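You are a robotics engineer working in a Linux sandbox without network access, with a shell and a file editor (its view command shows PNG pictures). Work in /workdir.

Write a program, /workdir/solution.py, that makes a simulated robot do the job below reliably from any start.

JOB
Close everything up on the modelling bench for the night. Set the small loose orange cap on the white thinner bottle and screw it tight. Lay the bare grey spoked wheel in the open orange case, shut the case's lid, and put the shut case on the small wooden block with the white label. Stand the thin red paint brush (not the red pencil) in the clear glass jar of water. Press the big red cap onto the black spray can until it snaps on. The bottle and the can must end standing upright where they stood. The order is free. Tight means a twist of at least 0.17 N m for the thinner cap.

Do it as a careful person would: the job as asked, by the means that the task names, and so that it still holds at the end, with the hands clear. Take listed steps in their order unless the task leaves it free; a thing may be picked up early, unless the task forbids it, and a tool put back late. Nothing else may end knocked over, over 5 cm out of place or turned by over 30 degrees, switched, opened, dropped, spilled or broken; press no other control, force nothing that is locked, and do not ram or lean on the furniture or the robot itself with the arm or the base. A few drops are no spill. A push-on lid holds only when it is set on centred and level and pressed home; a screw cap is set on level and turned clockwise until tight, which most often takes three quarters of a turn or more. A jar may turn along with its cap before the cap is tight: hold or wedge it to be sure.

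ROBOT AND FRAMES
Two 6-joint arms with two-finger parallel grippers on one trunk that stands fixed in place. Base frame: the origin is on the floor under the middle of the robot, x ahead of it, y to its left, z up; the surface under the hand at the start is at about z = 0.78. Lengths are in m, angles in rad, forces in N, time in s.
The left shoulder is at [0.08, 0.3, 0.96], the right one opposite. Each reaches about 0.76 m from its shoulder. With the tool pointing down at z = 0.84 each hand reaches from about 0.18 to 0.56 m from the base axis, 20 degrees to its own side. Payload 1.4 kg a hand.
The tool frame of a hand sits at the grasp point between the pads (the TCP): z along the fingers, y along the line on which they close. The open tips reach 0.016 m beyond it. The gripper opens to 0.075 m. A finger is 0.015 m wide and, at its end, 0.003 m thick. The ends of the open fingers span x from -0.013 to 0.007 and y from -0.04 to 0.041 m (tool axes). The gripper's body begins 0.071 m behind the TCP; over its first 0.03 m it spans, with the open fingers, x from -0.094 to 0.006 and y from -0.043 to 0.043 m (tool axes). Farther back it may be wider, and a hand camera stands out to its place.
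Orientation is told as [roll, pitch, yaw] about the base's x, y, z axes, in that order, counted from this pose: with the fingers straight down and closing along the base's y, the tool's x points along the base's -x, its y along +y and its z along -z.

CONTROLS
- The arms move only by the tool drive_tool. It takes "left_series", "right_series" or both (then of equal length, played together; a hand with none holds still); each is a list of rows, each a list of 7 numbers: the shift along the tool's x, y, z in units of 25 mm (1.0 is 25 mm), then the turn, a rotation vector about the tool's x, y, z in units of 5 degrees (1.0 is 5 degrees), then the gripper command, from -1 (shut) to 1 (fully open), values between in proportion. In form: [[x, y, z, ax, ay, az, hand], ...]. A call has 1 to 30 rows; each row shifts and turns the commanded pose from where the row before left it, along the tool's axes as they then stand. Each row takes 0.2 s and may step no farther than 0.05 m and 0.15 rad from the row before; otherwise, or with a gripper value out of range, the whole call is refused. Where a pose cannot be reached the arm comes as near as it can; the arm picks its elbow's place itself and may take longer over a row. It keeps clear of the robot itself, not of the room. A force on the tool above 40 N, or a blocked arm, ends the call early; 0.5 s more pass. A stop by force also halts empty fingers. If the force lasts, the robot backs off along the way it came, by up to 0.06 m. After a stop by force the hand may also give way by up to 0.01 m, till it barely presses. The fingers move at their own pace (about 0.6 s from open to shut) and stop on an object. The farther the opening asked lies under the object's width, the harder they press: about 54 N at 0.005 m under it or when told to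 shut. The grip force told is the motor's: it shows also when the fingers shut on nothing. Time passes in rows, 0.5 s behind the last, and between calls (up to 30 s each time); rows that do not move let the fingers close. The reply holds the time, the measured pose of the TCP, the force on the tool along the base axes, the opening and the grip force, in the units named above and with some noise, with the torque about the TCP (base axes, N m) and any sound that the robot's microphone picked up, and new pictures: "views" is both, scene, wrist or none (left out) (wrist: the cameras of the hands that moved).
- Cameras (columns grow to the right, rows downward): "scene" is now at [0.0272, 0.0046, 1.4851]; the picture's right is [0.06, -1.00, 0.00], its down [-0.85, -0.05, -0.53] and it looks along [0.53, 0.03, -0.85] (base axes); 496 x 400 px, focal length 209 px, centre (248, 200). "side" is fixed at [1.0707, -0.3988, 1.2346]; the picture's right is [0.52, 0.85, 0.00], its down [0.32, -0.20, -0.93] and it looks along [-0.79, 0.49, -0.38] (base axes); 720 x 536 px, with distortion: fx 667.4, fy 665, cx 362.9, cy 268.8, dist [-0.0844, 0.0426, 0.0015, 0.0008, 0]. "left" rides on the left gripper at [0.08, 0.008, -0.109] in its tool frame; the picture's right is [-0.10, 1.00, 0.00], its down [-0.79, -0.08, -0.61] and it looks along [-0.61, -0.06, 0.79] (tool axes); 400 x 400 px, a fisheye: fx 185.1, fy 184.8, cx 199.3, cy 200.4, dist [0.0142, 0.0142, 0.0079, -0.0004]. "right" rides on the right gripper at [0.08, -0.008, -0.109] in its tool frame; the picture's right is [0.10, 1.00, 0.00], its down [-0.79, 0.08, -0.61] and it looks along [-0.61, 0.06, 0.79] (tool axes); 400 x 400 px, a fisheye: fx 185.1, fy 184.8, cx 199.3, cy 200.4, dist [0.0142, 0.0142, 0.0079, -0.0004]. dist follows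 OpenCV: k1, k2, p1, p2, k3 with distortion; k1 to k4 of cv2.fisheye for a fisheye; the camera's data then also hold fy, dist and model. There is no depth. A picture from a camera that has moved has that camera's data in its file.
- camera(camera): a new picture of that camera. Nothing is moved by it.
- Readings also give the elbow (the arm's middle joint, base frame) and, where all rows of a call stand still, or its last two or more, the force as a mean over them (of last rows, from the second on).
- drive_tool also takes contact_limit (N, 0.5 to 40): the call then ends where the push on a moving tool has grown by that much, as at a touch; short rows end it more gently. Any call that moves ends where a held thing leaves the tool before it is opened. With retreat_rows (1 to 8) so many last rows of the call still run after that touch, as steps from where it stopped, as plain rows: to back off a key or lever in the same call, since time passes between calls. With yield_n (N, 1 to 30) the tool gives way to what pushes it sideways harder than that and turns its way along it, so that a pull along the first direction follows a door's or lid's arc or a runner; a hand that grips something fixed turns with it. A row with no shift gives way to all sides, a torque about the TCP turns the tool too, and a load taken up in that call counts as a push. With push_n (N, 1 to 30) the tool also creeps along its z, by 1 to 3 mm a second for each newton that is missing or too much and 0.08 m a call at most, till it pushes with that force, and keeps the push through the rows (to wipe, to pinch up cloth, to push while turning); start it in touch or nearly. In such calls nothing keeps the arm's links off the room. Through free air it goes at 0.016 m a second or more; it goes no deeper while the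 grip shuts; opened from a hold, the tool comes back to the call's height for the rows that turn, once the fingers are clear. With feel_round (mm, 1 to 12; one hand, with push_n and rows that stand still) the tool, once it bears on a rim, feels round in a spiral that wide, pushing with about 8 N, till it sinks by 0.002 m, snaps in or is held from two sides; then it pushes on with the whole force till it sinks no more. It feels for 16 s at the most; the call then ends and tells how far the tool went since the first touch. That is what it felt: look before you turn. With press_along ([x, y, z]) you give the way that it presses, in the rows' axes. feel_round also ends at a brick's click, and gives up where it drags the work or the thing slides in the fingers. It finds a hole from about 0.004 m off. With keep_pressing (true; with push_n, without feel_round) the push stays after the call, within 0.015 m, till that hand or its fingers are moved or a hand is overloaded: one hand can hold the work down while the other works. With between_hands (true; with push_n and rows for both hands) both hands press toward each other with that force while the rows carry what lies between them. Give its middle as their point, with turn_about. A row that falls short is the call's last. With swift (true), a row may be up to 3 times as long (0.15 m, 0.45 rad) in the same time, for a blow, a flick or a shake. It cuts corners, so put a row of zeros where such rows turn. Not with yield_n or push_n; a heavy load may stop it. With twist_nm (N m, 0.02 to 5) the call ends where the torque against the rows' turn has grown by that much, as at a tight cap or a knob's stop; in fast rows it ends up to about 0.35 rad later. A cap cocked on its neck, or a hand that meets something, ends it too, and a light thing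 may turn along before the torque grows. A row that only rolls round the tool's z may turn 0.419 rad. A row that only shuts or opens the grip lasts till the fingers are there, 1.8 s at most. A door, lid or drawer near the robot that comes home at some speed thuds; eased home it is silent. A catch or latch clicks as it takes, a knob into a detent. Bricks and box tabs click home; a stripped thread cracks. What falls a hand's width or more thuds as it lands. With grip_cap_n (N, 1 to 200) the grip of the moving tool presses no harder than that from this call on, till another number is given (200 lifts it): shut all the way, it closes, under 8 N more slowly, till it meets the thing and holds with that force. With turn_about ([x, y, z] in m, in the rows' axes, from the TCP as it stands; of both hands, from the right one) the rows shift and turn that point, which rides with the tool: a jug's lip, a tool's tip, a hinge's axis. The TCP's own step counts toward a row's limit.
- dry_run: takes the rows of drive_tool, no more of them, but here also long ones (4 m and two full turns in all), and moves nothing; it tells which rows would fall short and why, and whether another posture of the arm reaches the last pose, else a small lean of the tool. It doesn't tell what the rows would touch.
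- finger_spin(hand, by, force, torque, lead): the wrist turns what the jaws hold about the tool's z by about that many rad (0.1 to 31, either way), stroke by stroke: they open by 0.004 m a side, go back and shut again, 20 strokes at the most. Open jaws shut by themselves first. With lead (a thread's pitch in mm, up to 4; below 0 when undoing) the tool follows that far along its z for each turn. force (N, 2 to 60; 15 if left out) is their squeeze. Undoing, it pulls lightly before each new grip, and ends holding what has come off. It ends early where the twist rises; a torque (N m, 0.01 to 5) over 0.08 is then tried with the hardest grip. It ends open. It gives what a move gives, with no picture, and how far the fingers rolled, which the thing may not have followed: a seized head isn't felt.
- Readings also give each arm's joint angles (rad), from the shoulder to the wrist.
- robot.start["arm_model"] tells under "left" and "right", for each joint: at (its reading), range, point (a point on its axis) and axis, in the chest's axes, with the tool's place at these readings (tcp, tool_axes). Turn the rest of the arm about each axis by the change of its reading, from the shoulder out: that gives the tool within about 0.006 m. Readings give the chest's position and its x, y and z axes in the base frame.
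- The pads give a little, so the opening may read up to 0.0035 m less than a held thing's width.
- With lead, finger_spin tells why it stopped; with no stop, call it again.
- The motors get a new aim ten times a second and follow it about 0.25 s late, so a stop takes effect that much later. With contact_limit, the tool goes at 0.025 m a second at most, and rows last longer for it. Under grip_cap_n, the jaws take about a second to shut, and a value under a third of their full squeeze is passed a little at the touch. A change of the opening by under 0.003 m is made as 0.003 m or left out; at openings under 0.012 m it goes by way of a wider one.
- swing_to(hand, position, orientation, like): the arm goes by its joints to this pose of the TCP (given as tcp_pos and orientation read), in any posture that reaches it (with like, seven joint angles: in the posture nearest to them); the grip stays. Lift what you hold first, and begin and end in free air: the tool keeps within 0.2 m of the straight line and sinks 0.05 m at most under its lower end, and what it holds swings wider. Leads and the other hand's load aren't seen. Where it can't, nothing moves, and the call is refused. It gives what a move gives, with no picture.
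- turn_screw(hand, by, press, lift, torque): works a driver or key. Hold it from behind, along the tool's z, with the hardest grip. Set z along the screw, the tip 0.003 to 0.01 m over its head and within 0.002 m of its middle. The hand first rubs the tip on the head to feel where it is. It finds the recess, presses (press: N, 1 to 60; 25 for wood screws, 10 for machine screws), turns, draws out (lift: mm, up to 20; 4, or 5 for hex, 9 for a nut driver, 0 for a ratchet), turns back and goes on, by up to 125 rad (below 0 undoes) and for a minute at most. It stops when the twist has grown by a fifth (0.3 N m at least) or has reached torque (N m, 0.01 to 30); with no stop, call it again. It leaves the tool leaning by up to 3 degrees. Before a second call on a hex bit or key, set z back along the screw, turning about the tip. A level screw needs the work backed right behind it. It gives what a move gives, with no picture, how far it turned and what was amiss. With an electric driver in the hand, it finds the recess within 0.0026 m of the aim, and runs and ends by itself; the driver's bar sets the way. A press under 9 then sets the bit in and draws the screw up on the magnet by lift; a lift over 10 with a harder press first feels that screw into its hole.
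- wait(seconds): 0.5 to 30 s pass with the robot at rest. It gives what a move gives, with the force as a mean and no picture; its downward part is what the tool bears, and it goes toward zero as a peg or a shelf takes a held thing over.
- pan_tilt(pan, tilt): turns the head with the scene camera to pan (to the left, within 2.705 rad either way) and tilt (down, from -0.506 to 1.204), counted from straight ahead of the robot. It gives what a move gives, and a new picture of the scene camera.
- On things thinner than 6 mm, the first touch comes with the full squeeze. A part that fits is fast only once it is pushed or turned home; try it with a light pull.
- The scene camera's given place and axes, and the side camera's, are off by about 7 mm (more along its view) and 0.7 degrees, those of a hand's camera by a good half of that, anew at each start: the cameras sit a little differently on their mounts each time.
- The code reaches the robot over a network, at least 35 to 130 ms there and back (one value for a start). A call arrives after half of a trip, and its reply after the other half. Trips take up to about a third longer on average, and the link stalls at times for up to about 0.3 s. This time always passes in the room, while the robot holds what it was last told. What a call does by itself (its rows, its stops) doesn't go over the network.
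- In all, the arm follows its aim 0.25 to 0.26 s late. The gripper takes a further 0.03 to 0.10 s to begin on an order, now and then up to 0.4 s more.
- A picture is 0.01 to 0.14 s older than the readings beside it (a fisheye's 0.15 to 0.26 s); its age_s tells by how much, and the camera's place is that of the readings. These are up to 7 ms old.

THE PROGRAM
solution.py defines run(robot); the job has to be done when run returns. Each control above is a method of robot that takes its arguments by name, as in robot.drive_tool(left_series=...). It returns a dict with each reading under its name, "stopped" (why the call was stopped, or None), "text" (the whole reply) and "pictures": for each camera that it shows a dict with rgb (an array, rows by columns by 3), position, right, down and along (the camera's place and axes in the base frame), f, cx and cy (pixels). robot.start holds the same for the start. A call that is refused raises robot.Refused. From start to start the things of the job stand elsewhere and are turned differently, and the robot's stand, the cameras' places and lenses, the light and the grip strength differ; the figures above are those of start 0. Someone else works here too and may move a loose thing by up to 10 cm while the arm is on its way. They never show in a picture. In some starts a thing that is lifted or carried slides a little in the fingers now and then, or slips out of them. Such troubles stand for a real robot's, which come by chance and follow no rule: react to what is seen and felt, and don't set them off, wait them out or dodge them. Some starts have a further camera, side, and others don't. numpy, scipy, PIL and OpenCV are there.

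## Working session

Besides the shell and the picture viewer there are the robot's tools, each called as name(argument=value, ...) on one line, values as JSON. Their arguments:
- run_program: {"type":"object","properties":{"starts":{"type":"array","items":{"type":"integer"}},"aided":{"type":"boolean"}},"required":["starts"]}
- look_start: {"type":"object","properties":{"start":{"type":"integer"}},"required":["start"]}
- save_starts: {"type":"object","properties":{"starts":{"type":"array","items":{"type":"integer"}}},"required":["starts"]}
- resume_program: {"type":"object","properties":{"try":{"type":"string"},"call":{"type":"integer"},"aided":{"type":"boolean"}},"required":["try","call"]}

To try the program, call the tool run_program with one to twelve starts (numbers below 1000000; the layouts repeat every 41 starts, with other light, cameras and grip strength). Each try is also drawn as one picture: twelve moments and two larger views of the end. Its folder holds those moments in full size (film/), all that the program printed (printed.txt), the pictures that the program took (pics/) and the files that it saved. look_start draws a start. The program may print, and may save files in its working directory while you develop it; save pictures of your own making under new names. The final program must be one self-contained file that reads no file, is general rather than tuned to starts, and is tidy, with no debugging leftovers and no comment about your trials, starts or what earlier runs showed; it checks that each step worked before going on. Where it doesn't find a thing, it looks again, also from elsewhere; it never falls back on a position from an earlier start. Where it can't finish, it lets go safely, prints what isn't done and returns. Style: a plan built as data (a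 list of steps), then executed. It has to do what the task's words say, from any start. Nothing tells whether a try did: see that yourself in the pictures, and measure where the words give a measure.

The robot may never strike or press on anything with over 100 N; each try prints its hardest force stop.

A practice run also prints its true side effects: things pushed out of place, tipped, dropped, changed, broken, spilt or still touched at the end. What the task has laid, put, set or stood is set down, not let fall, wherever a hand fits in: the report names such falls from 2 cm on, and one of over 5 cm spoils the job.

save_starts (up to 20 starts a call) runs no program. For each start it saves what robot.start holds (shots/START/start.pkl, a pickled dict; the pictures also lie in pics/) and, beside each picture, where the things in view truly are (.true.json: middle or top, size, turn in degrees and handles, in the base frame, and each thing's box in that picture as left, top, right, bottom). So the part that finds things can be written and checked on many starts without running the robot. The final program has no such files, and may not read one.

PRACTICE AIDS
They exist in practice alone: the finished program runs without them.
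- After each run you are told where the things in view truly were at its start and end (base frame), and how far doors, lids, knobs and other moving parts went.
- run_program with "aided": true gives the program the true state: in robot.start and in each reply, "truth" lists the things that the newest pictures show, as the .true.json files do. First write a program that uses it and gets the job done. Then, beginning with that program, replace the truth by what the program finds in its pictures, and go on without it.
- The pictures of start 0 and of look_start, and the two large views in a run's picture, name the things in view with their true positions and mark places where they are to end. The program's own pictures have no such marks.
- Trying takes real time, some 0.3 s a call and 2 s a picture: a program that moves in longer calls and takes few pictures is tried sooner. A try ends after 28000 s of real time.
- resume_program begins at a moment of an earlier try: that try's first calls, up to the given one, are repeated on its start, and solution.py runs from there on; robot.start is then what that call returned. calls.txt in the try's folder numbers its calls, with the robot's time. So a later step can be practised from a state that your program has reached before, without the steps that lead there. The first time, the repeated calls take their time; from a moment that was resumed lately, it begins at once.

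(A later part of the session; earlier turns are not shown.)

```bash
cd /workdir; cat src/a_geom.py src/b_view.py
```

```text
import functools

import cv2
import numpy as np
from scipy.spatial import ConvexHull
from scipy.spatial.transform import Rotation

BENCH = 0.78
UP = np.array([0.0, 0.0, 1.0])
HANDS = ("left", "right")


# ---------------------------------------------------------------- geometry

def spin(axis, angle):
    """Rotation matrices about a coordinate axis (0, 1, 2), for any array of angles."""
    angle = np.asarray(angle, float)
    j, k = (axis + 1) % 3, (axis + 2) % 3
    R = np.zeros(angle.shape + (3, 3))
    R[..., axis, axis] = 1
    R[..., j, j] = R[..., k, k] = np.cos(angle)
    R[..., k, j] = np.sin(angle)
    R[..., j, k] = -np.sin(angle)
    return R


def rot(vector):
    return Rotation.from_rotvec(vector).as_matrix()


def rotvec(R):
    return Rotation.from_matrix(R).as_rotvec()


def wrap(angle):
    return (angle + np.pi) % (2 * np.pi) - np.pi


def unit(v):
    return v / (np.linalg.norm(v, axis=-1, keepdims=True) + 1e-12)


def frame(p, R=np.eye(3)):
    """Homogeneous transforms from positions and rotations."""
    p = np.asarray(p, float)
    T = np.zeros(np.broadcast_shapes(p.shape[:-1], R.shape[:-2]) + (4, 4))
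    T[..., :3, :3], T[..., :3, 3], T[..., 3, 3] = R, p, 1
    return T


def inverse(T):
    Rt = np.swapaxes(T[..., :3, :3], -1, -2)
    return frame(-(Rt @ T[..., :3, 3:])[..., 0], Rt)


def apply(T, points):
    return points @ np.swapaxes(T[..., :3, :3], -1, -2) + T[..., None, :3, 3]


def shifted(T, by):
    return frame(by) @ T


def pointing(yaw, tilt=0.0):
    """Tool axes: fingers down, leaning by tilt toward the heading yaw, closing across it."""
    return spin(2, yaw) @ spin(1, np.pi - np.asarray(tilt))


def between(A, B, steps):
    """Poses on the straight way from A to B, without A."""
    s = np.arange(1, steps + 1)[:, None] / steps
    turn = rotvec(A[:3, :3].T @ B[:3, :3])
    return frame(A[:3, 3] + s * (B[:3, 3] - A[:3, 3]), A[:3, :3] @ rot(s * turn))


def gap(A, B):
    """Distance and angle between two poses."""
    return np.linalg.norm(A[:3, 3] - B[:3, 3]), np.linalg.norm(rotvec(A[:3, :3].T @ B[:3, :3]))


# ---------------------------------------------------------------- the arm's kinematics

class Arm:
    """Closed-form kinematics. Joints: swivel, shoulder, elbow, wrist pitch, wrist sway, roll."""

    def __init__(self, start, side):
        model = start["arm_model"][side]
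        used = [0, 1, 3, 4, 5, 6]
        at, point = np.array(model["at"])[used], np.array(model["point"])[used]
        axes, tcp = np.array(model["tool_axes"]).T, np.array(model["tcp"])
        wrist = point[5] + axes[:, 2] * np.dot(point[4] - point[5], axes[:, 2])
        fore = point[3] - point[2]
        self.foot = np.r_[point[0, :2], point[1, 2]] + start["chest position"]
        self.offset = np.linalg.norm((point[1] - point[0])[:2])
        self.lengths = [np.linalg.norm(v) for v in (point[2] - point[1], fore, wrist - point[3])]
        self.crank = np.arctan2(np.linalg.norm(fore[:2]), fore[2]) - at[1] - at[2]
        self.tcp = axes.T @ (tcp - wrist) * [1, 0, 1]
        self.limits = np.array(model["range"])[used]
        self.limits[0] = [-2.0, 2.0]
        self.limits[4] -= np.pi / 2

    def links(self, q):
        """The tool's pose, and the places of shoulder, elbow, pitch joint, wrist centre and wrist motor."""
        q = np.asarray(q, float)
        swivel = spin(2, q[..., 0])
        pitch = q[..., 1] + q[..., 2] + q[..., 3]
        places = [self.foot + self.offset * swivel[..., 0]]
        for length, a in zip(self.lengths, (q[..., 1], q[..., 1] + q[..., 2] + self.crank, pitch)):
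            places.append(places[-1] + length * (np.sin(a)[..., None] * swivel[..., 0] + np.cos(a)[..., None] * UP))
        wrist = swivel @ spin(1, pitch)
        R = wrist @ spin(0, q[..., 4]) @ spin(2, q[..., 5])
        return frame(places[-1] + R @ self.tcp, R), np.stack(places + [places[-1] - 0.042 * wrist[..., 0]], -2)

    def forward(self, q):
        return self.links(q)[0]

    def solve(self, T):
        """Joint angles for tool poses; not-a-number where the arm is too short."""
        R = T[..., :3, :3]
        w = T[..., :3, 3] - R @ self.tcp - self.foot
        swivel = np.arctan2(w[..., 1], w[..., 0])
        M = spin(2, -swivel) @ R
        pitch = np.arctan2(M[..., 0, 2], M[..., 2, 2]) % (2 * np.pi)
        upper, fore, drop = self.lengths
        r = np.hypot(w[..., 0], w[..., 1]) - self.offset - drop * np.sin(pitch)
        z = w[..., 2] - drop * np.cos(pitch)
        c = (r * r + z * z - upper ** 2 - fore ** 2) / (2 * upper * fore)
        bend = np.arccos(np.where(np.abs(c) < 1, c, np.nan))
        shoulder = np.arctan2(r, z) - np.arctan2(fore * np.sin(bend), upper + fore * np.cos(bend))
        elbow = bend - self.crank
        return np.stack([swivel, shoulder, elbow, pitch - shoulder - elbow,
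                         -np.arcsin(np.clip(M[..., 1, 2], -1, 1)), np.arctan2(M[..., 1, 0], M[..., 1, 1])], -1)

    def slack(self, q):
        """How far joint angles keep from the limits and from the outstretched elbow."""
        room = np.minimum(q - self.limits[:, 0], self.limits[:, 1] - q).min(-1)
        return np.nan_to_num(np.minimum(room, (q[..., 2] + self.crank - 0.25) / 2), nan=-1.0)


# ---------------------------------------------------------------- pictures

def box_corners(low, high):
    return np.array([[x, y, z] for x in (low[0], high[0]) for y in (low[1], high[1]) for z in (low[2], high[2])])


def gripper_parts(width):
    """The gripper as convex pieces (their corners, in the tool frame)."""
    # Cuts through a finger: z, back x, front x, thickness.
    cuts = [(0.016, -0.008, 0.002, 0.003), (-0.010, -0.024, 0.005, 0.009),
            (-0.040, -0.055, 0.007, 0.021), (-0.060, -0.092, 0.008, 0.026), (-0.071, -0.092, 0.008, 0.026)]
    parts = [box_corners((-0.094, -0.045, -0.101), (0.006, 0.045, -0.062)),
             box_corners((-0.078, -0.033, -0.160), (-0.010, 0.033, -0.101))]
    for sign in (1, -1):
        rings = [[(x, sign * (width / 2 + t), z) for x in (back, front) for t in (0, thick)]
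                 for z, back, front, thick in cuts]
        parts += [np.array(a + b) for a, b in zip(rings, rings[1:])]
    return parts


def with_midpoints(corners, steps=4):
    i, j = np.triu_indices(len(corners), 1)
    s = np.linspace(0, 1, steps + 1)[:, None, None]
    return (corners[i] * s + corners[j] * (1 - s)).reshape(-1, 3)


class View:
    """One picture with its camera. T is the best knowledge of the camera's pose."""

    def __init__(self, picture, hand=None):
        self.rgb = np.ascontiguousarray(picture["rgb"])
        self.focal = np.array([picture["f"], picture.get("fy", picture["f"])])
        self.centre = np.array([picture["cx"], picture["cy"]])
        self.dist = picture["dist"] if picture.get("model") == "fisheye" else None
        axes = np.array([picture["right"], picture["down"], picture["along"]]).T
        self.told = frame(picture["position"], Rotation.from_matrix(axes).as_matrix())
        self.T = self.told
        self.hand = hand
        self.free = np.ones(self.rgb.shape[:2], np.uint8)
        if hand:
            self.joints, self.width = hand.read_joints, hand.width
            self.on_tool = inverse(hand.read_pose) @ self.told
            self.locate(hand.zero, hand.base, hand.mount)
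            self.mask_gripper()

    def locate(self, zero, base, mount):
        self.tool = shifted(self.hand.arm.forward(self.joints + zero), base)
        self.T = self.tool @ self.on_tool @ mount

    def mask_gripper(self, margin=5):
        covered = (cv2.blur(self.rgb.max(-1), (3, 3)) < 6).astype(np.uint8)
        rows, columns = np.indices(covered.shape)
        covered &= np.hypot(columns - self.centre[0], rows - self.centre[1]) > 190
        covered |= np.hypot(columns - self.centre[0], rows - self.centre[1]) > 212
        for part in gripper_parts(self.width):
            outline = cv2.convexHull(self.project(apply(self.tool, with_midpoints(part))).round().astype(np.int32))
            cv2.fillConvexPoly(covered, outline, 1)
        self.free = 1 - cv2.dilate(covered, np.ones((2 * margin + 1,) * 2, np.uint8))

    @property
    def eye(self):
        return self.T[:3, 3]

    def project(self, points):
        c = (points - self.eye) @ self.T[:3, :3]
        if self.dist is None:
            return c[..., :2] / np.maximum(c[..., 2:], 1e-4) * self.focal + self.centre
        r = np.hypot(c[..., 0], c[..., 1]) + 1e-12
        a = np.arctan2(r, c[..., 2])
        k, s = self.dist, np.minimum(a * a, 3.0)
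        bent = a * (1 + s * (k[0] + s * (k[1] + s * (k[2] + s * k[3]))))
        return c[..., :2] * (bent / r)[..., None] * self.focal + self.centre

    def sample(self, image, pixels, method=cv2.INTER_LINEAR):
        """The image's values at any array of pixel places; zero outside."""
        flat = pixels.reshape(-1, 2).astype(np.float32)
        grid = np.pad(flat, ((0, -len(flat) % 1024), (0, 0))).reshape(-1, 1024, 2)
        values = cv2.remap(image, grid, None, method).reshape((-1,) + image.shape[2:])
        return values[:len(flat)].reshape(pixels.shape[:-1] + image.shape[2:])

    def sees(self, pixels):
        return self.sample(self.free, pixels, cv2.INTER_NEAREST) > 0


# ---------------------------------------------------------------- calibration on the bench's grain

MAP_LOW, MAP_HIGH = np.array([0.14, -0.75]), np.array([0.92, 0.75])


def bench_texture(view, cell):
    """The picture laid flat on the bench, reduced to its fine pattern, and where that is valid."""
    grid = np.meshgrid(*[np.arange(a, b, cell) for a, b in zip(MAP_LOW, MAP_HIGH)], [BENCH], indexing="ij")
    points = np.stack(grid, -1)[:, :, 0]
    pixels = view.project(points)
    footprint = ((points - view.eye) ** 2).sum(-1) / (view.eye[2] - BENCH) / view.focal[0]
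    valid = view.sees(pixels) & (footprint < max(0.0055, 2.5 * cell))
    weight = valid.astype(np.float32)
    grey = view.sample(np.log(view.rgb.astype(np.float32).sum(-1) + 20), pixels)

    def blur(image, sigma):
        return cv2.GaussianBlur(image * weight, (0, 0), sigma) / (cv2.GaussianBlur(weight, (0, 0), sigma) + 1e-6)

    fine = blur(grey, 0.9) - blur(grey, 3.0)
    return fine / np.sqrt(blur(fine * fine, 4) + 0.008 ** 2) * weight, valid


def match_textures(first, second, cell, half, search):
    """Places on the bench that two flattened pictures share, with the weight of each match."""
    (a, valid_a), (b, valid_b) = first, second
    both = cv2.boxFilter((valid_a & valid_b).astype(np.float32), -1, (2 * half + 1,) * 2)
    edge = half + search
    places = np.argwhere(both[edge:-edge:half, edge:-edge:half] > 0.9) * half + edge
    if len(places) < 8:
        return None
    scores = np.array([cv2.matchTemplate(b[i - edge:i + edge + 1, j - edge:j + edge + 1],
                                         a[i - half:i + half + 1, j - half:j + half + 1], cv2.TM_CCOEFF_NORMED)
                       for i, j in places], float)
    peak = np.stack(np.divmod(scores.reshape(len(places), -1).argmax(1), 2 * search + 1), -1)
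    inner = np.clip(peak, 1, 2 * search - 1)
    steps = np.arange(-1, 2)
    n = scores[np.arange(len(places))[:, None, None], inner[:, :1, None] + steps[:, None], inner[:, None, 1:] + steps]
    top = n[:, 1, 1]
    mixed = (n[:, 0, 2] + n[:, 2, 0] - n[:, 2, 2] - n[:, 0, 0]) / 4
    bend = np.stack([2 * top - n[:, 2, 1] - n[:, 0, 1], mixed, mixed, 2 * top - n[:, 1, 2] - n[:, 1, 0]], -1)
    bend = bend.reshape(-1, 2, 2)
    sharpness, ways = np.linalg.eigh(bend)
    good = (peak == inner).all(1) & (top > 0.55) & (sharpness[:, 0] > 0.002)
    if good.sum() < 6:
        return None
    slope = np.stack([n[:, 2, 1] - n[:, 0, 1], n[:, 1, 2] - n[:, 1, 0]], -1)[good] / 2
    shift = peak[good] - search + np.clip(np.linalg.solve(bend[good], slope[..., None])[..., 0], -1, 1)
    sigma = cell * np.sqrt(0.02 * (1.02 - top[good, None]) / sharpness[good] + 0.01)
    here = MAP_LOW + places[good] * cell
    return here, here + shift * cell, np.swapaxes(ways[good], 1, 2) / sigma[..., None]


def on_bench(view, rays):
    """Where a camera's rays meet the bench, and how that changes with the camera's shift and turn."""
    way = rays @ view.T[:3, :3].T
    way *= (BENCH - view.eye[2]) / way[:, 2:]
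    by_shift = np.concatenate([np.broadcast_to(np.eye(2), (len(way), 2, 2)), -(way[:, :2] / way[:, 2:])[..., None]], -1)
    return view.eye[:2] + way[:, :2], np.concatenate([by_shift, np.cross(way[:, None], by_shift)], -1)


def small_motion(x):
    return frame(x[..., :3], rot(x[..., 3:]))


def calibrate(hands, views):
    """Fit joint zeros and camera mounts so that all pictures agree on the bench.

    Returns the head camera's mount and the share of matches that agree."""
    spreads = [np.r_[np.radians([0.3, 0.3, 0.3, 2.5, 2.0, 2.5]), [0.0025] * 3, [0.003] * 3, [np.radians(0.3)] * 3]]
    spreads *= len(hands)
    spreads.append(np.r_[[0.005] * 3, [np.radians(0.5)] * 3])
    spreads += [np.radians([0.05, 0.06, 0.08, 0.13, 0.13, 0.13])] * len(views)
    weight = np.concatenate(spreads) ** -2.0
    head = 15 * len(hands) + np.arange(6)
    x = np.zeros(len(weight))
    own = [np.r_[15 * hands.index(v.hand) + np.arange(15), head + 6 * (k + 1)] if v.hand else head
           for k, v in enumerate(views)]

    def errors(hand, values):
        # The readings are nearly right about the fingertips in the rest pose.
        read, true = hand.arm.forward([hand.rest, hand.rest + values[:6]])[:, :3, 3]
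        return values[:6], values[6:9] + read - true, small_motion(values[9:15])

    def place(view, values):
        if view.hand:
            zero, base, mount = errors(view.hand, values)
            view.locate(zero + values[15:], base, mount)
        else:
            view.T = view.told @ small_motion(values)
        return view.T

    def derivative(view, values):
        moved = np.array([place(view, values + d) for d in 1e-5 * np.eye(len(values))])
        T = place(view, values)
        return np.c_[moved[:, :3, 3] - T[:3, 3], rotvec(moved[:, :3, :3] @ T[:3, :3].T)].T / 1e-5

    agreed = 0.0
    for cell, half, search, loose in ((0.005, 9, 8, 24), (0.0035, 11, 5, 12), (0.002, 15, 4, 6)):
        textures = [bench_texture(v, cell) for v in views]
        links = []
        for i, j in zip(*np.triu_indices(len(views), 1)):
            found = match_textures(textures[i], textures[j], cell, half, search)
            if found:
                rays = [(np.c_[p, np.full(len(p), BENCH)] - views[k].eye) @ views[k].T[:3, :3]
                        for p, k in zip(found, (i, j))]
                links.append((i, j, *rays, found[2]))
        if not links:
            break
        for scale in np.geomspace(loose, 2, 6):
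            motions = [derivative(v, x[k]) for v, k in zip(views, own)]
            H, g, misses = np.diag(weight), weight * x, []
            for i, j, rays_i, rays_j, W in links:
                (a, by_i), (b, by_j) = on_bench(views[i], rays_i), on_bench(views[j], rays_j)
                r = (W @ (a - b)[..., None])[..., 0]
                misses.append((r * r).sum(1))
                w = np.repeat(0.1 / (1 + misses[-1] / scale ** 2) ** 2, 2)
                J = np.zeros((r.size, len(x)))
                J[:, own[i]] += (W @ by_i).reshape(-1, 6) @ motions[i]
                J[:, own[j]] -= (W @ by_j).reshape(-1, 6) @ motions[j]
                used = np.union1d(own[i], own[j])
                J = J[:, used]
                H[np.ix_(used, used)] += J.T @ (J * w[:, None])
                g[used] += J.T @ (w * r.ravel())
            x -= np.linalg.solve(H, g)
            agreed = np.mean(np.concatenate(misses) < 6)
        for view, k in zip(views, own):
            place(view, x[k])
    for k, hand in enumerate(hands):
        hand.zero, hand.base, hand.mount = errors(hand, x[15 * k:15 * k + 15])
    return small_motion(x[head]), agreed
```

```bash
cd /workdir; cat src/c_things.py src/d_hand.py src/e_jobs.py
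```

```text
# ---------------------------------------------------------------- the things

class Round:
    """A convex turned shape, from its outline of (radius, height) in millimetres."""

    def __init__(self, *outline):
        self.outline = np.array(outline) / 1000
        angles = np.linspace(0, 2 * np.pi, 36, endpoint=False)
        self.points = np.array([(r * np.cos(a), r * np.sin(a), z) for r, z in self.outline for a in angles])

    def distance(self, p):
        r, z = np.hypot(p[..., 0], p[..., 1]), p[..., 2]
        normals = unit(np.diff(self.outline, axis=0))[:, ::-1] * [1, -1]
        side = np.max([(r - a[0]) * n[0] + (z - a[1]) * n[1] for a, n in zip(self.outline, normals)], 0)
        return np.maximum(side, np.maximum(self.outline[0, 1] - z, z - self.outline[-1, 1]))


class Convex:
    """The convex hull of some points."""

    def __init__(self, points):
        self.points = points
        self.faces = np.unique(ConvexHull(points).equations.round(5), axis=0)

    def distance(self, p):
        return (p @ self.faces[:, :3].T + self.faces[:, 3]).max(-1)


def box(low, high, T=np.eye(4)):
    """A box from two corners in millimetres, placed by T."""
    low, high = np.array(low) / 1000, np.array(high) / 1000
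    return Convex(apply(T, box_edges((high - low) / 2) + (low + high) / 2))


def box_edges(half, spacing=0.012):
    corners = box_corners(-half, half)
    return np.concatenate([np.linspace(a, b, int(np.linalg.norm(a - b) / spacing) + 2)
                           for k, a in enumerate(corners) for b in corners[k + 1:] if (a != b).sum() == 1])


HINGE = np.array([0.0, 0.034, 0.024])


def lid_frame(angle):
    """The case's lid in the case's frame: the origin on the hinge, the free edge toward -y."""
    return frame(HINGE, spin(0, -angle))


def case_parts(angle):
    lid = [box((-45, -66.5, 0), (45, 0, 2.5), lid_frame(angle)), box((-12, -73, 0), (12, -66, 2.5), lid_frame(angle))]
    return [box((-45, -32.5, 0), (45, 32.5, 24))] + lid


class Thing:
    """A thing of the job. T is its pose, with the origin in the middle of its foot."""

    def __init__(self, name, parts):
        self.name, self.parts = name, parts
        self.T = None

    @property
    def place(self):
        return self.T[:3, 3]

    @property
    def points(self):
        return np.concatenate([part.points for part in self.parts])

    def distance(self, points):
        local = (points - self.place) @ self.T[:3, :3]
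        return np.min([part.distance(local) for part in self.parts], 0)


def job_things():
    return {thing.name: thing for thing in (
        Thing("bottle", [Round((22, 0), (22, 85), (21.3, 88), (19, 93), (14.5, 99), (11, 103)), Round((10.5, 103), (10.5, 116))]),
        Thing("orange cap", [Round((13, 0), (13, 14))]),
        Thing("can", [Round((33, 0), (33, 147), (28.5, 155), (23.5, 162), (16.5, 167)), Round((8, 167), (8, 179))]),
        Thing("red cap", [Round((33, 0), (32.6, 46), (31.5, 49), (29, 51))]),
        Thing("wheel", [Round((25, 0.5), (27.3, 3.5), (28, 7), (27.3, 10.5), (25, 13), (21, 14))]),
        Thing("case", case_parts(np.radians(100))),
        Thing("block", [box((-50, -70, 0), (50, 70, 18))]),
        Thing("jar", [Round((33, 0), (33, 65), (30, 72)), Round((30, 72), (30, 78))]),
        Thing("brush", [box((-85, -2, 0), (85, 2, 5))]))}


# ---------------------------------------------------------------- the hands

OPEN = 0.075
PLAY = np.radians([0.25, 0.55, 0.35, 0.22, 0.25, 0.25])     # by which friction makes each joint trail
CAMERA_BALLS = np.array([(0.083, 0, -0.113, 0.021), (0.05, 0, -0.117, 0.013), (0.025, 0, -0.119, 0.013), (0, 0, -0.12, 0.013)])
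STIFFNESS = np.array([80, 80, 80, 10, 10, 10])     # of the joints, in N m per rad
DROOP = np.radians([0, 0.15, 0, 0, 0, 0])


class Trouble(Exception):
    """A step did not go as planned."""


@functools.cache
def gripper_points(width, spacing=0.006):
    """Points on the edges of the gripper, the fingers first."""
    points = []
    for part in gripper_parts(width)[2:]:
        for a, b in ((0, 4), (1, 5), (2, 6), (3, 7), (0, 2), (1, 3)):
            points.append(np.linspace(part[a], part[b], int(np.linalg.norm(part[a] - part[b]) / spacing / 1.5) + 2)[:-1])
    for part in gripper_parts(width)[:2]:
        points.append(box_edges((part[-1] - part[0]) / 2, 0.02) + part.mean(0))
    return np.unique(np.concatenate(points).round(5), axis=0)


class Hand:
    """One arm with its gripper. Joint angles are as the robot reads them, poses are as they truly are."""

    def __init__(self, robot, side):
        self.robot, self.side = robot, side
        self.sign = 1 if side == "left" else -1
        self.arm = Arm(robot.start, side)
        self.zero, self.base, self.mount = np.zeros(6), np.zeros(3), np.eye(4)
        self.read(robot.start)
        self.rest = self.aim = self.read_joints
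        self.opening = OPEN
        self.load, self.hold = None, None

    def read(self, reply):
        R = Rotation.from_euler("xyz", reply[self.side + "_orientation"]).as_matrix() @ pointing(0)
        self.read_pose = frame(reply[self.side + "_tcp_pos"], R)
        self.read_joints = self.arm.solve(self.read_pose)
        self.width = reply[self.side + "_width"]
        self.force = np.array(reply.get(self.side + "_mean force", reply[self.side + "_force"]))
        self.torque = np.array(reply[self.side + "_torque"])

    @property
    def pose(self):
        return self.pose_at(self.read_joints)

    def pose_at(self, q):
        return shifted(self.arm.forward(q + self.zero), self.base)

    def joints_for(self, T):
        return self.arm.solve(shifted(T, -self.base)) - self.zero

    def slack(self, T):
        return self.arm.slack(self.joints_for(T))

    def balls(self, q):
        """The tool's pose, and the middles and radii of balls that fill the arm and the camera."""
        T, links = self.arm.links(q + self.zero)
        middles = [links[..., k, :] * (1 - s) + links[..., k + 1, :] * s for k in (0, 1) for s in np.arange(6) / 6]
        middles = np.concatenate([np.stack(middles, -2), links[..., 2:, :], apply(T, CAMERA_BALLS[:, :3])], -2)
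        return shifted(T, self.base), middles + self.base, np.r_[[0.04] * 12, 0.047, 0.042, 0.038, CAMERA_BALLS[:, 3]]

    def body(self, q, width, load=None):
        """Middles and radii of balls for the whole arm: its gripper and the points of a load are balls of no size."""
        T, middles, radii = self.balls(q)
        points = np.concatenate([gripper_points(round(width, 3))] + ([] if load is None else [load]))
        return np.concatenate([middles, apply(T, points)], -2), np.r_[radii, np.zeros(len(points))]

    def distance(self, points, q, width):
        """How far points are from this arm in a posture."""
        T, middles, radii = self.balls(q)
        squares = (points ** 2).sum(-1)[..., None] - 2 * points @ middles.T + (middles ** 2).sum(-1)
        room = (np.sqrt(np.abs(squares)) - radii).min(-1)
        local = (points - T[:3, 3]) @ T[:3, :3]
        near = np.linalg.norm(local - [-0.04, 0, -0.06], axis=-1) < 0.2
        if near.any():
            room[near] = np.min([room[near]] + [Convex(part).distance(local[near]) for part in gripper_parts(width)], 0)
        return room

    def leading(self, path):
        """Aims that take the joints along a path: ahead of them by their play."""
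        lead, aims = self.aim + DROOP - self.read_joints, []
        for step, q in zip(np.diff([self.read_joints, *path], axis=0), path):
            lead = np.clip(lead + 2 * step, -PLAY, PLAY)
            aims.append(q + lead - DROOP)
        return aims

    def give(self, q, force, point):
        """By how much the aim must lie beyond a posture for a point of the tool to exert a force."""
        places = apply(self.arm.forward(np.vstack([q, q + 1e-5 * np.eye(6)])), point[None])[:, 0]
        return (places[1:] - places[0]) @ force / 1e-5 / STIFFNESS

    def nudging(self, goal):
        """An aim that pushes the joints that are off their goal and leaves the others slack."""
        lead, miss = self.aim + DROOP - self.read_joints, goal - self.read_joints
        pushed = goal + np.sign(miss) * np.maximum(np.sign(miss) * lead, 0.75 * PLAY)
        eased = self.read_joints + lead - np.clip(0.6 * lead, -0.6 * PLAY, 0.6 * PLAY)
        return np.where(np.abs(miss) > np.radians(0.08), pushed, eased) - DROOP

    def rows(self, aims):
        """Rows for drive_tool that lead the command through these aims."""
        T = self.arm.forward([self.aim, *aims])
        self.aim = aims[-1]
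        D = inverse(T[:-1]) @ T[1:]
        return np.c_[D[:, :3, 3] / 0.025, rotvec(D[:, :3, :3]) / np.radians(5), np.full(len(D), 2 * self.opening / OPEN - 1)].round(6)

    def paced(self, corners, stride=0.035):
        """A path through joint angles, cut into steps that one row can make."""
        path = [self.read_joints]
        for q in corners:
            T = self.arm.forward(np.linspace(path[-1], q, 11))
            need = max(max(d / stride, a / (3.2 * stride)) for d, a in map(gap, T, T[1:]))
            path += list(np.linspace(path[-1], q, int(10 * need) + 2)[1:])
        return np.array(path[1:])

    def straight(self, T, stride=0.012):
        """The path of the joints for a straight move of the tool."""
        distance, angle = gap(self.pose, T)
        path = self.joints_for(between(self.pose, T, int(max(distance, angle / 5) / stride) + 1))
        if self.arm.slack(path).min() < -0.005:
            raise Trouble("the %s arm does not reach there" % self.side)
        return path


class Rig:
    """The robot with what it knows of the bench."""

    def __init__(self, robot):
        self.robot = robot
        self.hands = [Hand(robot, side) for side in HANDS]
        self.things = job_things()
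        self.head_mount = np.eye(4)

    def other(self, hand):
        return self.hands[hand is self.hands[0]]

    def note(self, reply):
        for hand in self.hands:
            hand.read(reply)
            if hand.load:
                hand.load.T = hand.pose @ hand.hold
        return reply

    def command(self, aims, rest=0, views="none", **options):
        """Lead the hands' commands through their aims together. The reply tells whether something stopped them."""
        count = max(map(len, aims.values())) + rest
        series = {hand.side + "_series": hand.rows(list(way) + [way[-1]] * (count - len(way))) for hand, way in aims.items()}
        for part in np.array_split(np.arange(count), -(-count // 30)):
            reply = self.note(self.robot.drive_tool(**{k: rows[part].tolist() for k, rows in series.items()}, **options,
                                                    views=views if part[-1] == count - 1 else "none"))
            if reply["stopped"] or "push_n" in options or any("out of reach" in key for key in reply):
                for hand in aims:
                    hand.aim = hand.read_joints
                break
        return reply

    def drive(self, paths, **options):
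        """Move hands along paths of their joints."""
        moved = {hand: np.abs(path[-1] - hand.read_joints) > 8 * PLAY for hand, path in paths.items()}
        reply = self.command({hand: hand.leading(path) for hand, path in paths.items()}, **options)
        for hand, path in paths.items():
            if not reply["stopped"]:
                hand.aim = hand.aim + 0.4 * moved[hand] * np.clip(hand.read_joints - path[-1], -2 * PLAY, 2 * PLAY)
        return reply

    def stay(self, hand, rows, **options):
        return self.command({hand: [hand.aim] * rows}, **options)

    def slide(self, hand, T, stride=0.012, **options):
        return self.drive({hand: hand.straight(T, stride)}, **options)

    def settle(self, hand, T, within=0.0012, tries=4):
        """Nudge the tool until it stands where it should."""
        for _ in range(tries):
            distance, angle = gap(hand.pose, T)
            if distance < within and angle < 10 * within:
                break
            if distance > 0.006 or angle > 0.04:
                self.slide(hand, T, rest=1)
            else:
                self.command({hand: [hand.nudging(hand.joints_for(T))]}, rest=1)

    def grip(self, hand, opening, force=200, **options):
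        hand.opening = float(np.clip(opening, 0, OPEN))
        return self.stay(hand, 3, grip_cap_n=force, **options)

    # ------------------------------------------------------------ free ways

    def clearance(self, hand, q, width, load=None, ignore=(), floor=BENCH):
        """How far the arm keeps from the things, from the other arm and from a level, for each posture."""
        middles, radii = hand.body(q, width, load)
        room = middles[..., 2] - floor
        for thing in self.things.values():
            if thing.T is not None and thing not in ignore and thing is not hand.load:
                room = np.minimum(room, thing.distance(middles))
        other = self.other(hand)
        room = np.minimum(room, other.distance(middles, other.read_joints, other.width))
        return (room - radii).min(-1)

    def route(self, hand, goal):
        """Corners of a free way in joint space, high over everything that is low."""
        load = apply(hand.hold, hand.load.points[::3]) if hand.load else None

        def room(q):
            return self.clearance(hand, q, hand.width, load, floor=BENCH + 0.05)

        here = hand.read_joints
        ends = room(np.array([here, goal]))

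        def free(corners):
            stops = np.array([here, *corners])
            way = np.vstack([np.linspace(a, b, int(np.abs(b - a).max() / 0.06) + 3) for a, b in zip(stops, stops[1:])])
            tips = hand.pose_at(way)[:, :3, 3]
            need = np.min([end - 0.003 + 0.15 * np.linalg.norm(tips - tips[k], axis=1) for k, end in zip((0, -1), ends)], 0)
            need = np.minimum(need, 0.03)
            return all((room(way[k::4]) >= need[k::4]).all() for k in range(min(4, len(way))))

        def raised(q, by):
            lifted = q + [0, -by, -0.5 * by, 0.5 * by, 0, 0]
            return np.clip(lifted, hand.arm.limits[:, 0] + 0.1, hand.arm.limits[:, 1] - 0.1)

        ways = [[goal]]
        for by in (0.1, 0.2, 0.35, 0.5, 0.7):
            ways += [[raised((here + goal) / 2, by), goal], [raised(here, by), raised(goal, by), goal]]
        chance = np.random.default_rng(0)
        for spread in np.linspace(0.1, 0.6, 120):
            ways.append([raised(q + chance.normal(0, spread / 2, 6), spread) for q in (here, goal)] + [goal])
        for corners in ways:
            if hand.arm.slack(np.array(corners)).min() > 0 and free(corners):
                return corners
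        raise Trouble("no free way for the %s arm" % hand.side)

    def travel(self, hand, T, **options):
        reply = self.drive({hand: hand.paced(self.route(hand, hand.joints_for(T)))}, **options)
        if reply["stopped"]:
            raise Trouble("the %s arm was stopped: %s" % (hand.side, reply["stopped"]))
        return reply

    # ------------------------------------------------------------ looking

    def wrist_view(self, hand):
        return View(self.stay(hand, 2, views="wrist")["pictures"][hand.side], hand)

    def head_view(self):
        view = View(self.note(self.robot.pan_tilt(pan=0.0, tilt=1.0))["pictures"]["scene"])
        view.T = view.told @ self.head_mount
        return view

    def parking(self, hand):
        return frame([0.25, 0.58 * hand.sign, 1.02], pointing(hand.sign, 0.1))

    def survey(self):
        """Lift both hands, take pictures from many postures and calibrate the arms on them."""
        for height in (0.94, 1.03):
            paths = {}
            for hand in self.hands:
                poses = frame(np.r_[hand.pose[:2, 3], height], pointing(hand.read_joints[0], np.radians(np.arange(0, 60, 3))))
                paths[hand] = hand.paced([hand.joints_for(poses[np.argmax(hand.slack(poses) > 0.05)])])
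            self.drive(paths)
        views = []
        for x, y, z, *angles in SURVEY:
            yaw, tilt, sway = np.radians(angles)
            reply = self.drive({h: h.paced([h.joints_for(frame([x, y * h.sign, z], pointing(yaw * h.sign, tilt) @ spin(0, sway * h.sign)))])
                                for h in self.hands}, rest=3, views="wrist")
            views += [View(reply["pictures"][hand.side], hand) for hand in self.hands]
        self.drive({hand: hand.paced([hand.joints_for(self.parking(hand))]) for hand in self.hands})
        views.append(self.head_view())
        self.head_mount, agreed = calibrate(self.hands, views)
        for view in views[:-1]:
            view.mask_gripper()
        return views


# Postures of the left hand for the survey (x, y, z, yaw, tilt, sway); the right hand mirrors them.
SURVEY = [(0.36, 0.32, 1.02, 0, 8, 0), (0.30, 0.45, 1.02, 25, 5, 0), (0.30, 0.30, 1.02, 60, 0, 0),
          (0.30, 0.30, 1.03, 0, 30, 0), (0.45, 0.30, 1.03, 0, 20, -25), (0.50, 0.25, 1.05, -15, 35, 0),
          (0.42, 0.20, 1.04, -45, 25, 0), (0.33, 0.18, 1.02, -90, 0, -10), (0.27, 0.20, 1.00, -20, 0, 0)]


# ---------------------------------------------------------------- choosing grasps

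AROUND = np.radians(np.arange(0, 360, 10))


def grasps(points, yaws, tilts, depth):
    """Tool poses in a thing's frame that pinch it at one of the points, so far beyond the TCP."""
    return np.array([frame(p, pointing(yaw, np.radians(tilt))) @ frame([0.003, 0, -depth])
                     for p in points for yaw in yaws for tilt in tilts])


def tilt_of(T):
    return np.arccos(np.clip(-T[..., 2, 2], -1, 1))


def turned(T, angles):
    """A pose turned about its own z."""
    return T @ frame(np.zeros(3), spin(2, angles))


def column(poses, height):
    """Poses with the vertical way down to them."""
    return np.array([shifted(poses, UP * height * s) for s in (0, 0.15, 0.4, 0.7, 1)])


def reach_cost(hand, ways):
    slack = hand.slack(ways).min(0)
    return np.where(slack > 0.04, 4 * np.maximum(0.25 - slack, 0), np.inf)


def room_cost(rig, hand, ways, width, ignore):
    room = rig.clearance(hand, hand.joints_for(ways), width, ignore=ignore, floor=BENCH - 0.02).min(0)
    return np.where(room > 0.002, 60 * np.maximum(0.02 - room, 0), np.inf)
```

```bash
cd /workdir; cat dev/harness.py dev/exp7.py dev/exp8.py dev/lib.py dev/build.sh dev/show.sh
```

```text
# ================================================================ DEV HARNESS
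import pickle, time, os, re, sys
np.set_printoptions(precision=2, suppress=True, linewidth=200)
LOGF = None
def log(*a):
    print(*a, file=LOGF, flush=True)
class Proxy:
    def __init__(s, robot):
        global LOGF
        LOGF = open('log.txt', 'w')
        s.r = robot; s.start = robot.start; s.Refused = robot.Refused; s.n = 0; s.truth = {}; s.t0 = time.time(); s.last = robot.start
        s.note(robot.start); s.pk = open('calls.pkl', 'wb'); s.tag = ''
        pickle.dump(('start', {}, robot.start, ''), s.pk)
    def note(s, r):
        for t in r.get('truth', []) or []: s.truth[t['name']] = t
    def __getattr__(s, name):
        f = getattr(s.r, name)
        def call(**k):
            s.n += 1
            r = f(**k); s.note(r)
            if 'left_force' in r: s.last = r
            hs = [h for h in HANDS if h + '_series' in k or k.get('hand') == h]
            o = {a: b for a, b in k.items() if not a.endswith('_series') and b != 'none' and a not in ('press_along', 'views')}
            txt = ' '.join('%s n%d p%s F%s M%s w%.1f g%.0f' % (h[0], len(k.get(h + '_series', [])), np.round(np.array(r[h + '_tcp_pos']) * 1e3, 1), np.round(r.get(h + '_mean force', r[h + '_force']), 0), np.array(r[h + '_torque']), r[h + '_width'] * 1e3, r[h + '_finger_force']) for h in hs)
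            extra = {a: b for a, b in r.items() if not re.match(r'(left|right)_(tcp_pos|orientation|force|mean force|torque|width|finger_force|joint angles|elbow)$', a) and "allow a turn" not in a and a not in ("taken", 't', 'stopped', 'text', 'pictures', 'truth', 'chest position', 'chest axes', 'head pan, tilt')}
            if name != 'camera': log('  #%d t%.1f %s' % (s.n, r.get('t', 0), name if name != 'drive_tool' else ''), txt, o or '', 'STOP ' + re.sub(r'stopped in | hand|the commanded pose is now the measured one', '', str(r['stopped'])) if r.get('stopped') else '', extra or '', list(r.get('pictures', {})) or '')
            pickle.dump((name, k, r, s.tag), s.pk); s.pk.flush()
            return r
        return call
NAMES = {'bottle': 'thinner bottle', 'orange cap': 'thinner cap', 'can': 'spray can', 'red cap': 'lid', 'wheel': 'grey spoked wheel', 'case': 'orange parts case', 'block': 'wooden display base', 'jar': 'rinsing jar', 'brush': 'red paint brush'}
def true_pose(robot, name):
    t = robot.truth[NAMES[name]]
    return frame([t['centre'][0], t['centre'][1], t['foot_top_z'][0]], spin(2, np.radians(t['yaw'])))
def tell(robot, *names):
    out = []
    for n in names:
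        t = robot.truth.get(NAMES.get(n, n), {})
        out.append('%s %s y%s t%s %s' % (n, np.round(np.array(t.get('centre', [0])) * 1e3).astype(int), t.get('yaw'), t.get('tilt'), t.get('now', '')))
    log('    TRUTH', ' | '.join(out))
def start_number():
    return int(re.search(r'start(\d+)', os.getcwd()).group(1))
def aided_rig(robot):
    robot = Proxy(robot); s = start_number(); f = f'/workdir/dev/x/cal{s}.pkl'
    resumed = robot.start.get('t', 0) > 0
    now = robot.start
    if resumed:
        robot.start = pickle.load(open(f'/workdir/shots/{s % 41}/start.pkl', 'rb'))
    rig = Rig(robot)
    if resumed:
        c = pickle.load(open(f, 'rb')); rig.head_mount = c['head']
        for h in rig.hands: h.zero, h.base, h.mount = c[h.side]
        for k, v in c['truth'].items(): robot.truth.setdefault(k, v)
        r = robot.wait(seconds=0.5); rig.note(r)
        for h in rig.hands: h.aim = h.read_joints; h.opening = OPEN if r[h.side + '_finger_force'] < 3 else 0
    else:
        robot.tag = 'survey'; rig.survey(); robot.tag = ''
        pickle.dump(dict({h.side: (h.zero, h.base, h.mount) for h in rig.hands}, head=rig.head_mount, truth=robot.truth), open(f, 'wb'))
    for n, t in rig.things.items(): t.T = true_pose(robot, n)
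    return robot, rig
def snap(robot, rig, hand, tag, *names, side=True):
    robot.tag = tag
    v = rig.wrist_view(hand) if hand else None
    if side and 'side' in robot.start['pictures']: robot.camera(camera='side')
    robot.tag = ''
    log('==', tag); tell(robot, *names)
    return v
def carry_plan(rig, thing, G, gcost, goals, width, lift, drop, ignore=(), goal_cost=0, hands=None, release=None):
    best = (np.inf,)
    for hand in hands or rig.hands:
        picks = column(thing.T @ G, lift)
        first = gcost + reach_cost(hand, picks)
        ok = np.isfinite(first)
        if not ok.any(): continue
        first[ok] += room_cost(rig, hand, picks[:, ok], width, (thing,))
        places = column(goals[:, None] @ G, drop)
        total = first + reach_cost(hand, places) + np.reshape(goal_cost, (-1, 1))
        order = np.argsort(total, axis=None)
        for k in range(0, min(len(order), 600), 40):
            m, n = np.unravel_index(order[k:k + 40], total.shape)
            keep = total[m, n] < best[0]
            if not keep.any(): break
            m, n = m[keep], n[keep]
            cost = total[m, n] + room_cost(rig, hand, places[:, m, n], release or width, (thing,) + tuple(ignore))
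            j = np.argmin(cost)
            if cost[j] < best[0]: best = (cost[j], hand, G[n[j]], goals[m[j]])
    if len(best) == 1: raise Trouble('no grasp for ' + thing.name)
    log('plan', thing.name, 'cost %.2f' % best[0], best[1].side, 'tilt %.0f' % np.degrees(tilt_of(best[2])), 'q pick', np.degrees(best[1].joints_for(thing.T @ best[2])).round(), 'q place', np.degrees(best[1].joints_for(best[3] @ best[2])).round())
    return best[1:]
def aided_pick(robot, rig, hand, thing, G, width, lift=0.09, force=200):
    other = rig.hands[hand is rig.hands[0]]
    if gap(other.pose, rig.parking(other))[0] > 0.05: rig.travel(other, rig.parking(other))
    hand.opening = width
    rig.travel(hand, shifted(thing.T @ G, UP * lift), rest=1)
    snap(robot, rig, hand, 'hover ' + thing.name, thing.name, side=False)
    thing.T = true_pose(robot, thing.name) if np.linalg.norm(true_pose(robot, thing.name)[:3, 3] - thing.place) > 0.003 else thing.T
    P = thing.T @ G
    rig.slide(hand, shifted(P, UP * 0.03)); rig.settle(hand, shifted(P, UP * 0.03), 0.001)
    rig.slide(hand, P, 0.006, contact_limit=15); rig.settle(hand, P)
    snap(robot, rig, hand, 'around ' + thing.name, thing.name)
    rig.grip(hand, 0, force)
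    snap(robot, rig, hand, 'gripped ' + thing.name, thing.name)
    hand.hold = inverse(hand.pose) @ true_pose(robot, thing.name); hand.load = thing
    log('hold', hand.hold[:3, 3] * 1e3, 'planned', inverse(G)[:3, 3] * 1e3)
    rig.slide(hand, shifted(P, UP * lift))
def run(robot):
    robot, rig = aided_rig(robot); th = rig.things
    cap, bottle = th['orange cap'], th['bottle']
    G = grasps([(0, 0, 0.009)], AROUND, [0, 10, 20, 30], 0.010)
    goals = turned(shifted(bottle.T, UP * 0.116), AROUND)
    hand = rig.hands[1]
    for tilt in (0, 10, 20, 30):
        k = np.isclose(np.degrees(tilt_of(G)), tilt, atol=1); g0 = G[k][0]
        ok = np.minimum(hand.slack(turned(goals[:, None], np.radians([0, -30, -60, -90])) @ g0).min(1), hand.slack(shifted(goals @ g0, UP * 0.03)))
        if ok.max() > 0.2: break
    hand, G, _ = carry_plan(rig, cap, G[k], 0, goals, 0.05, 0.09, 0.03, (bottle,), hands=[hand])
    aided_pick(robot, rig, hand, cap, G, 0.05)
    hand.hold = inverse(g0)
    goal = goals[np.argmax(ok)]     # cap frame level, foot on the rim; the tool's heading is +x of it
    rig.travel(hand, shifted(goal @ g0, UP * 0.02))
    rng = np.random.default_rng(5)
    for trial in range(14):
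        rig.settle(hand, shifted(goal @ g0, UP * 0.012), 0.002)
        snap(robot, rig, hand, 'near bottle', 'orange cap', 'bottle', side=False)
        c = np.array(robot.truth['thinner cap']['centre']) - UP * 0.007
        hand.hold[:3, 3] = apply(inverse(hand.pose), c[None])[0]; g = inverse(hand.hold)
        goal[:3, 3] = true_pose(robot, 'bottle')[:3, 3] + UP * 0.116
        err = rng.uniform(-1, 1, 3) * [0.002, 0.002, 0.0012]; lean = np.radians([25, 18][trial % 2])
        def at(x, z, a): return goal @ frame(err + [x - 0.011, 0, z], spin(1, -a)) @ frame([0.011, 0, 0]) @ g
        rig.slide(hand, at(-0.005, 0.006, lean), 0.01); rig.settle(hand, at(-0.005, 0.006, lean), 0.002)
        rig.slide(hand, at(-0.005, -0.002, lean), 0.004); rig.settle(hand, at(-0.005, -0.002, lean), 0.0012, 2)
        snap(robot, rig, hand, 'beside', 'orange cap', 'bottle')
        way = [at(x, -0.0025, lean) for x in np.linspace(-0.005, 0.004, 5)[1:]] + [at(0.004, -0.003, a) for a in np.linspace(lean, 0, 11)[1:]]
        rig.drive({hand: hand.joints_for(np.array(way))})
        snap(robot, rig, hand, 'level', 'orange cap', 'bottle')
        way = [at(x, z, 0) for x, z in ((0.003, -0.005), (0.002, -0.007), (0, -0.009), (0, -0.011))]
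        rig.drive({hand: hand.joints_for(np.array(way))}, rest=2)
        snap(robot, rig, hand, 'RESULT err %s lean %.0f read z %.1f F %s' % (err * 1e3, np.degrees(lean), 1e3 * ((hand.pose @ hand.hold)[2, 3] - goal[2, 3]), hand.force.round()), 'orange cap', 'bottle')
        T = hand.pose
        rig.slide(hand, shifted(T, UP * 0.02), 0.004)
def run(robot):
    robot, rig = aided_rig(robot); th = rig.things
    cap, bottle = th['orange cap'], th['bottle']; hand = rig.hands[1]
    rig.command({hand: [hand.joints_for(shifted(hand.pose, UP * 0.003))]})
    snap(robot, rig, hand, 'begin', 'orange cap', 'bottle')
    P = hand.pose
    A = frame(robot.truth['thinner cap']['centre']); point = apply(inverse(P), A[None, :3, 3])[0]
    def at(angles): return hand.joints_for(A @ frame(np.zeros(3), spin(2, -np.radians(angles))) @ inverse(A) @ P)
    def aims(angles, forces): return [q + hand.give(q, -UP * f, point) for q, f in zip(at(angles), forces)]
    for stroke, force in enumerate([0, 8, 28, 15, 15, 28, 28, 28]):
        rig.command({hand: aims(np.zeros(4), np.linspace(0, force, 5)[1:])}, rest=2)
        snap(robot, rig, None, 'pressed %d' % force, 'orange cap', 'bottle')
        for part in range(4):
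            r = rig.command({hand: aims(part * 20 + np.arange(1, 6) * 4, [force] * 5)}, twist_nm=0.3)
            snap(robot, rig, None, 'turned', 'orange cap', 'bottle')
            if r['stopped']: break
        if r['stopped']: break
        rig.command({hand: aims(np.full(4, 80), np.linspace(force, 0, 5)[1:])}, rest=1)
        rig.grip(hand, 0.045)
        rig.drive({hand: at(np.linspace(80, 0, 14)[1:])}); rig.settle(hand, P)
        rig.grip(hand, 0)
        snap(robot, rig, hand, 'regripped', 'orange cap', 'bottle')
    rig.stay(hand, 2)
    rig.grip(hand, 0.045); rig.slide(hand, shifted(hand.pose, UP * 0.03))
    snap(robot, rig, hand, 'end', 'orange cap', 'bottle')
import os;os.environ['OPENBLAS_NUM_THREADS']='1'
import sys,pickle,glob,time,json
src=''.join(open(f).read() for f in sorted(glob.glob('/workdir/src/[a-e]_*.py')))
exec(compile(src,'SRC','exec'))
np.set_printoptions(precision=2,suppress=True,linewidth=200)
class FH:
    def __init__(s,start,side):
        s.side=side;s.arm=Arm(start,side);s.zero=np.zeros(6);s.mount=np.eye(4);s.base=np.zeros(3);s.read(start);s.rest=s.read_joints
    def read(s,r):
        s.read_pose=frame(r[s.side+'_tcp_pos'],Rotation.from_euler('xyz',r[s.side+'_orientation']).as_matrix()@pointing(0));s.read_joints=s.arm.solve(s.read_pose);s.width=r[s.side+'_width']
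def start(s): return pickle.load(open(f'/workdir/shots/{s%41}/start.pkl','rb'))
def truth(s):
    T={}
    for f in glob.glob(f'/workdir/shots/{s%41}/pics/*.true.json'):
        for t in json.load(open(f))['things']: T[t['name']]=t
    return T
def tile(ims,n,path='/workdir/view/a.png'):
    h=max(i.shape[0] for i in ims);w=max(i.shape[1] for i in ims)
    ims=[np.pad(i if i.ndim==3 else np.dstack([i]*3),((0,h-i.shape[0]),(0,w-i.shape[1]),(0,0))) for i in ims]
    while len(ims)%n: ims.append(ims[0]*0)
    cv2.imwrite(path,np.vstack([np.hstack(ims[i:i+n]) for i in range(0,len(ims),n)])[...,::-1])
def ortho(v,z,x0,x1,y0,y1,res):
    X,Y=np.meshgrid(np.arange(x1,x0,-res),np.arange(y1,y0,-res),indexing='ij')
    uv=v.project(np.stack([X,Y,np.full_like(X,z)],-1))
    return v.sample(v.rgb,uv),v.sees(uv)
def ring(c,r,z,n=60):
    a=np.linspace(0,2*np.pi,n);return np.c_[c[0]+r*np.cos(a),c[1]+r*np.sin(a),np.full(n,z)]
NAMES = {'bottle': 'thinner bottle', 'orange cap': 'thinner cap', 'can': 'spray can', 'red cap': 'lid', 'wheel': 'grey spoked wheel', 'case': 'orange parts case', 'block': 'wooden display base', 'jar': 'rinsing jar', 'brush': 'red paint brush'}
def tpose(t): return frame([t['centre'][0], t['centre'][1], t['foot_top_z'][0]], spin(2, np.radians(t['yaw'])))
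def fake_rig(s):
    class R: pass
    R.start=start(s); rig=Rig(R); T=truth(s)
    for n,t in rig.things.items(): t.T=tpose(T[NAMES[n]]) if NAMES[n] in T else None
    for h in rig.hands: h.read_joints=h.aim=h.joints_for(rig.parking(h))
    return rig
def calls(path):
    out=[]
    with open(path+'/calls.pkl','rb') as f:
        while True:
            try: out.append(pickle.load(f))
            except EOFError: return out
#!/bin/bash
# build.sh [exp file]: with an experiment, the harness and it are appended
cd /workdir
if [ -n "$1" ]; then cat src/[a-e]_*.py dev/harness.py dev/$1 > solution.py; else cat src/[a-z]_*.py > solution.py; fi
python3 -c "import ast;ast.parse(open('/workdir/solution.py').read())"
#!/bin/bash
# show.sh run-dir pattern : compact log from the first match on
grep -A2000 -m1 "$2" /workdir/runs/$1/log.txt | sed -E "s/\{'(twist_nm|grip_cap_n|contact_limit)': [0-9.]+\}//; s/\['(left|right)'\]//; s/orange //; s/ +/ /g" | tr '\n' '\r' | sed -E 's/\r== turned\r TRUTH/ =>/g; s/\r TRUTH/ =>/g' | tr '\r' '\n' | cut -c1-${4:-230} | head -${3:-80}
```

View /workdir/start0/pics/000_side.png

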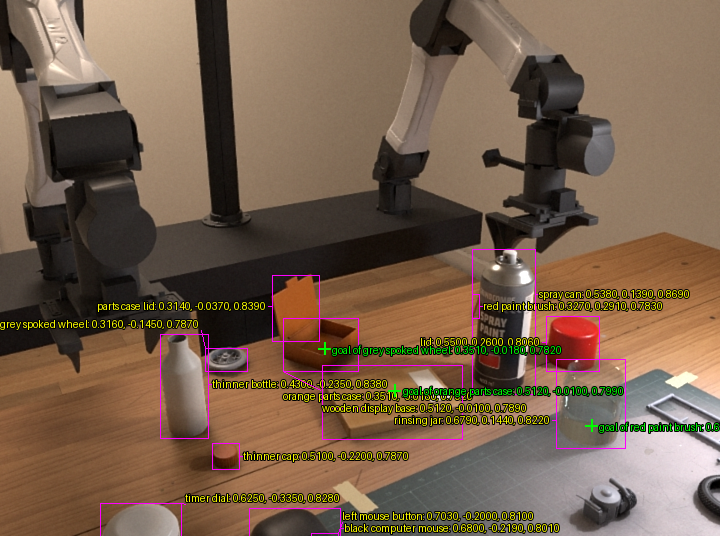

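```bash
cd /workdir; python3 -c "
import json
d=json.load(open('shots/0/pics/000_scene.true.json')) if __import__('os').path.exists('shots/0/pics/000_scene.true.json') else None
for t in d['things']:
    if t['name'] in ('thinner bottle','thinner cap','spray can','lid','orange parts case','red paint brush','rinsing jar','grey spoked wheel'): print(t)
"; ls runs/013_start0; cat runs/013_start0/printed.txt | tail -30
```

```text
{'name': 'thinner bottle', 'centre': [0.43, -0.235, 0.838], 'size': [0.044, 0.044, 0.116], 'yaw': -108.0, 'tilt': 0, 'foot_top_z': [0.78, 0.896], 'box': [312, 192, 331, 216]}
{'name': 'grey spoked wheel', 'centre': [0.316, -0.145, 0.787], 'size': [0.056, 0.056, 0.015], 'yaw': 50.0, 'tilt': 0, 'foot_top_z': [0.78, 0.795], 'box': [288, 230, 304, 245]}
{'name': 'orange parts case', 'centre': [0.351, -0.018, 0.792], 'size': [0.09, 0.065, 0.024], 'yaw': 118.0, 'tilt': 0, 'foot_top_z': [0.78, 0.804], 'box': [245, 213, 275, 240]}
{'name': 'red paint brush', 'centre': [0.327, 0.291, 0.783], 'size': [0.17, 0.004, 0.005], 'yaw': 131.0, 'tilt': 0, 'foot_top_z': [0.78, 0.785], 'box': [153, 216, 193, 242]}
{'name': 'rinsing jar', 'centre': [0.679, 0.144, 0.822], 'size': [0.066, 0.066, 0.078], 'yaw': -11.0, 'tilt': 0, 'foot_top_z': [0.783, 0.861], 'box': [216, 141, 233, 161]}
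{'name': 'spray can', 'centre': [0.538, 0.139, 0.869], 'size': [0.066, 0.066, 0.179], 'yaw': 18.0, 'tilt': 0, 'foot_top_z': [0.78, 0.959], 'box': [210, 151, 231, 190]}
{'name': 'thinner cap', 'centre': [0.51, -0.22, 0.787], 'size': [0.026, 0.026, 0.014], 'yaw': -90.0, 'tilt': 0, 'foot_top_z': [0.78, 0.794], 'box': [308, 189, 316, 196]}
{'name': 'lid', 'centre': [0.55, 0.26, 0.806], 'size': [0.066, 0.066, 0.051], 'yaw': -90.0, 'tilt': 0, 'foot_top_z': [0.78, 0.831], 'box': [185, 166, 202, 186]}
calls.pkl
calls.txt
film
film.png
log.txt
pics
printed.txt
solution.py
```

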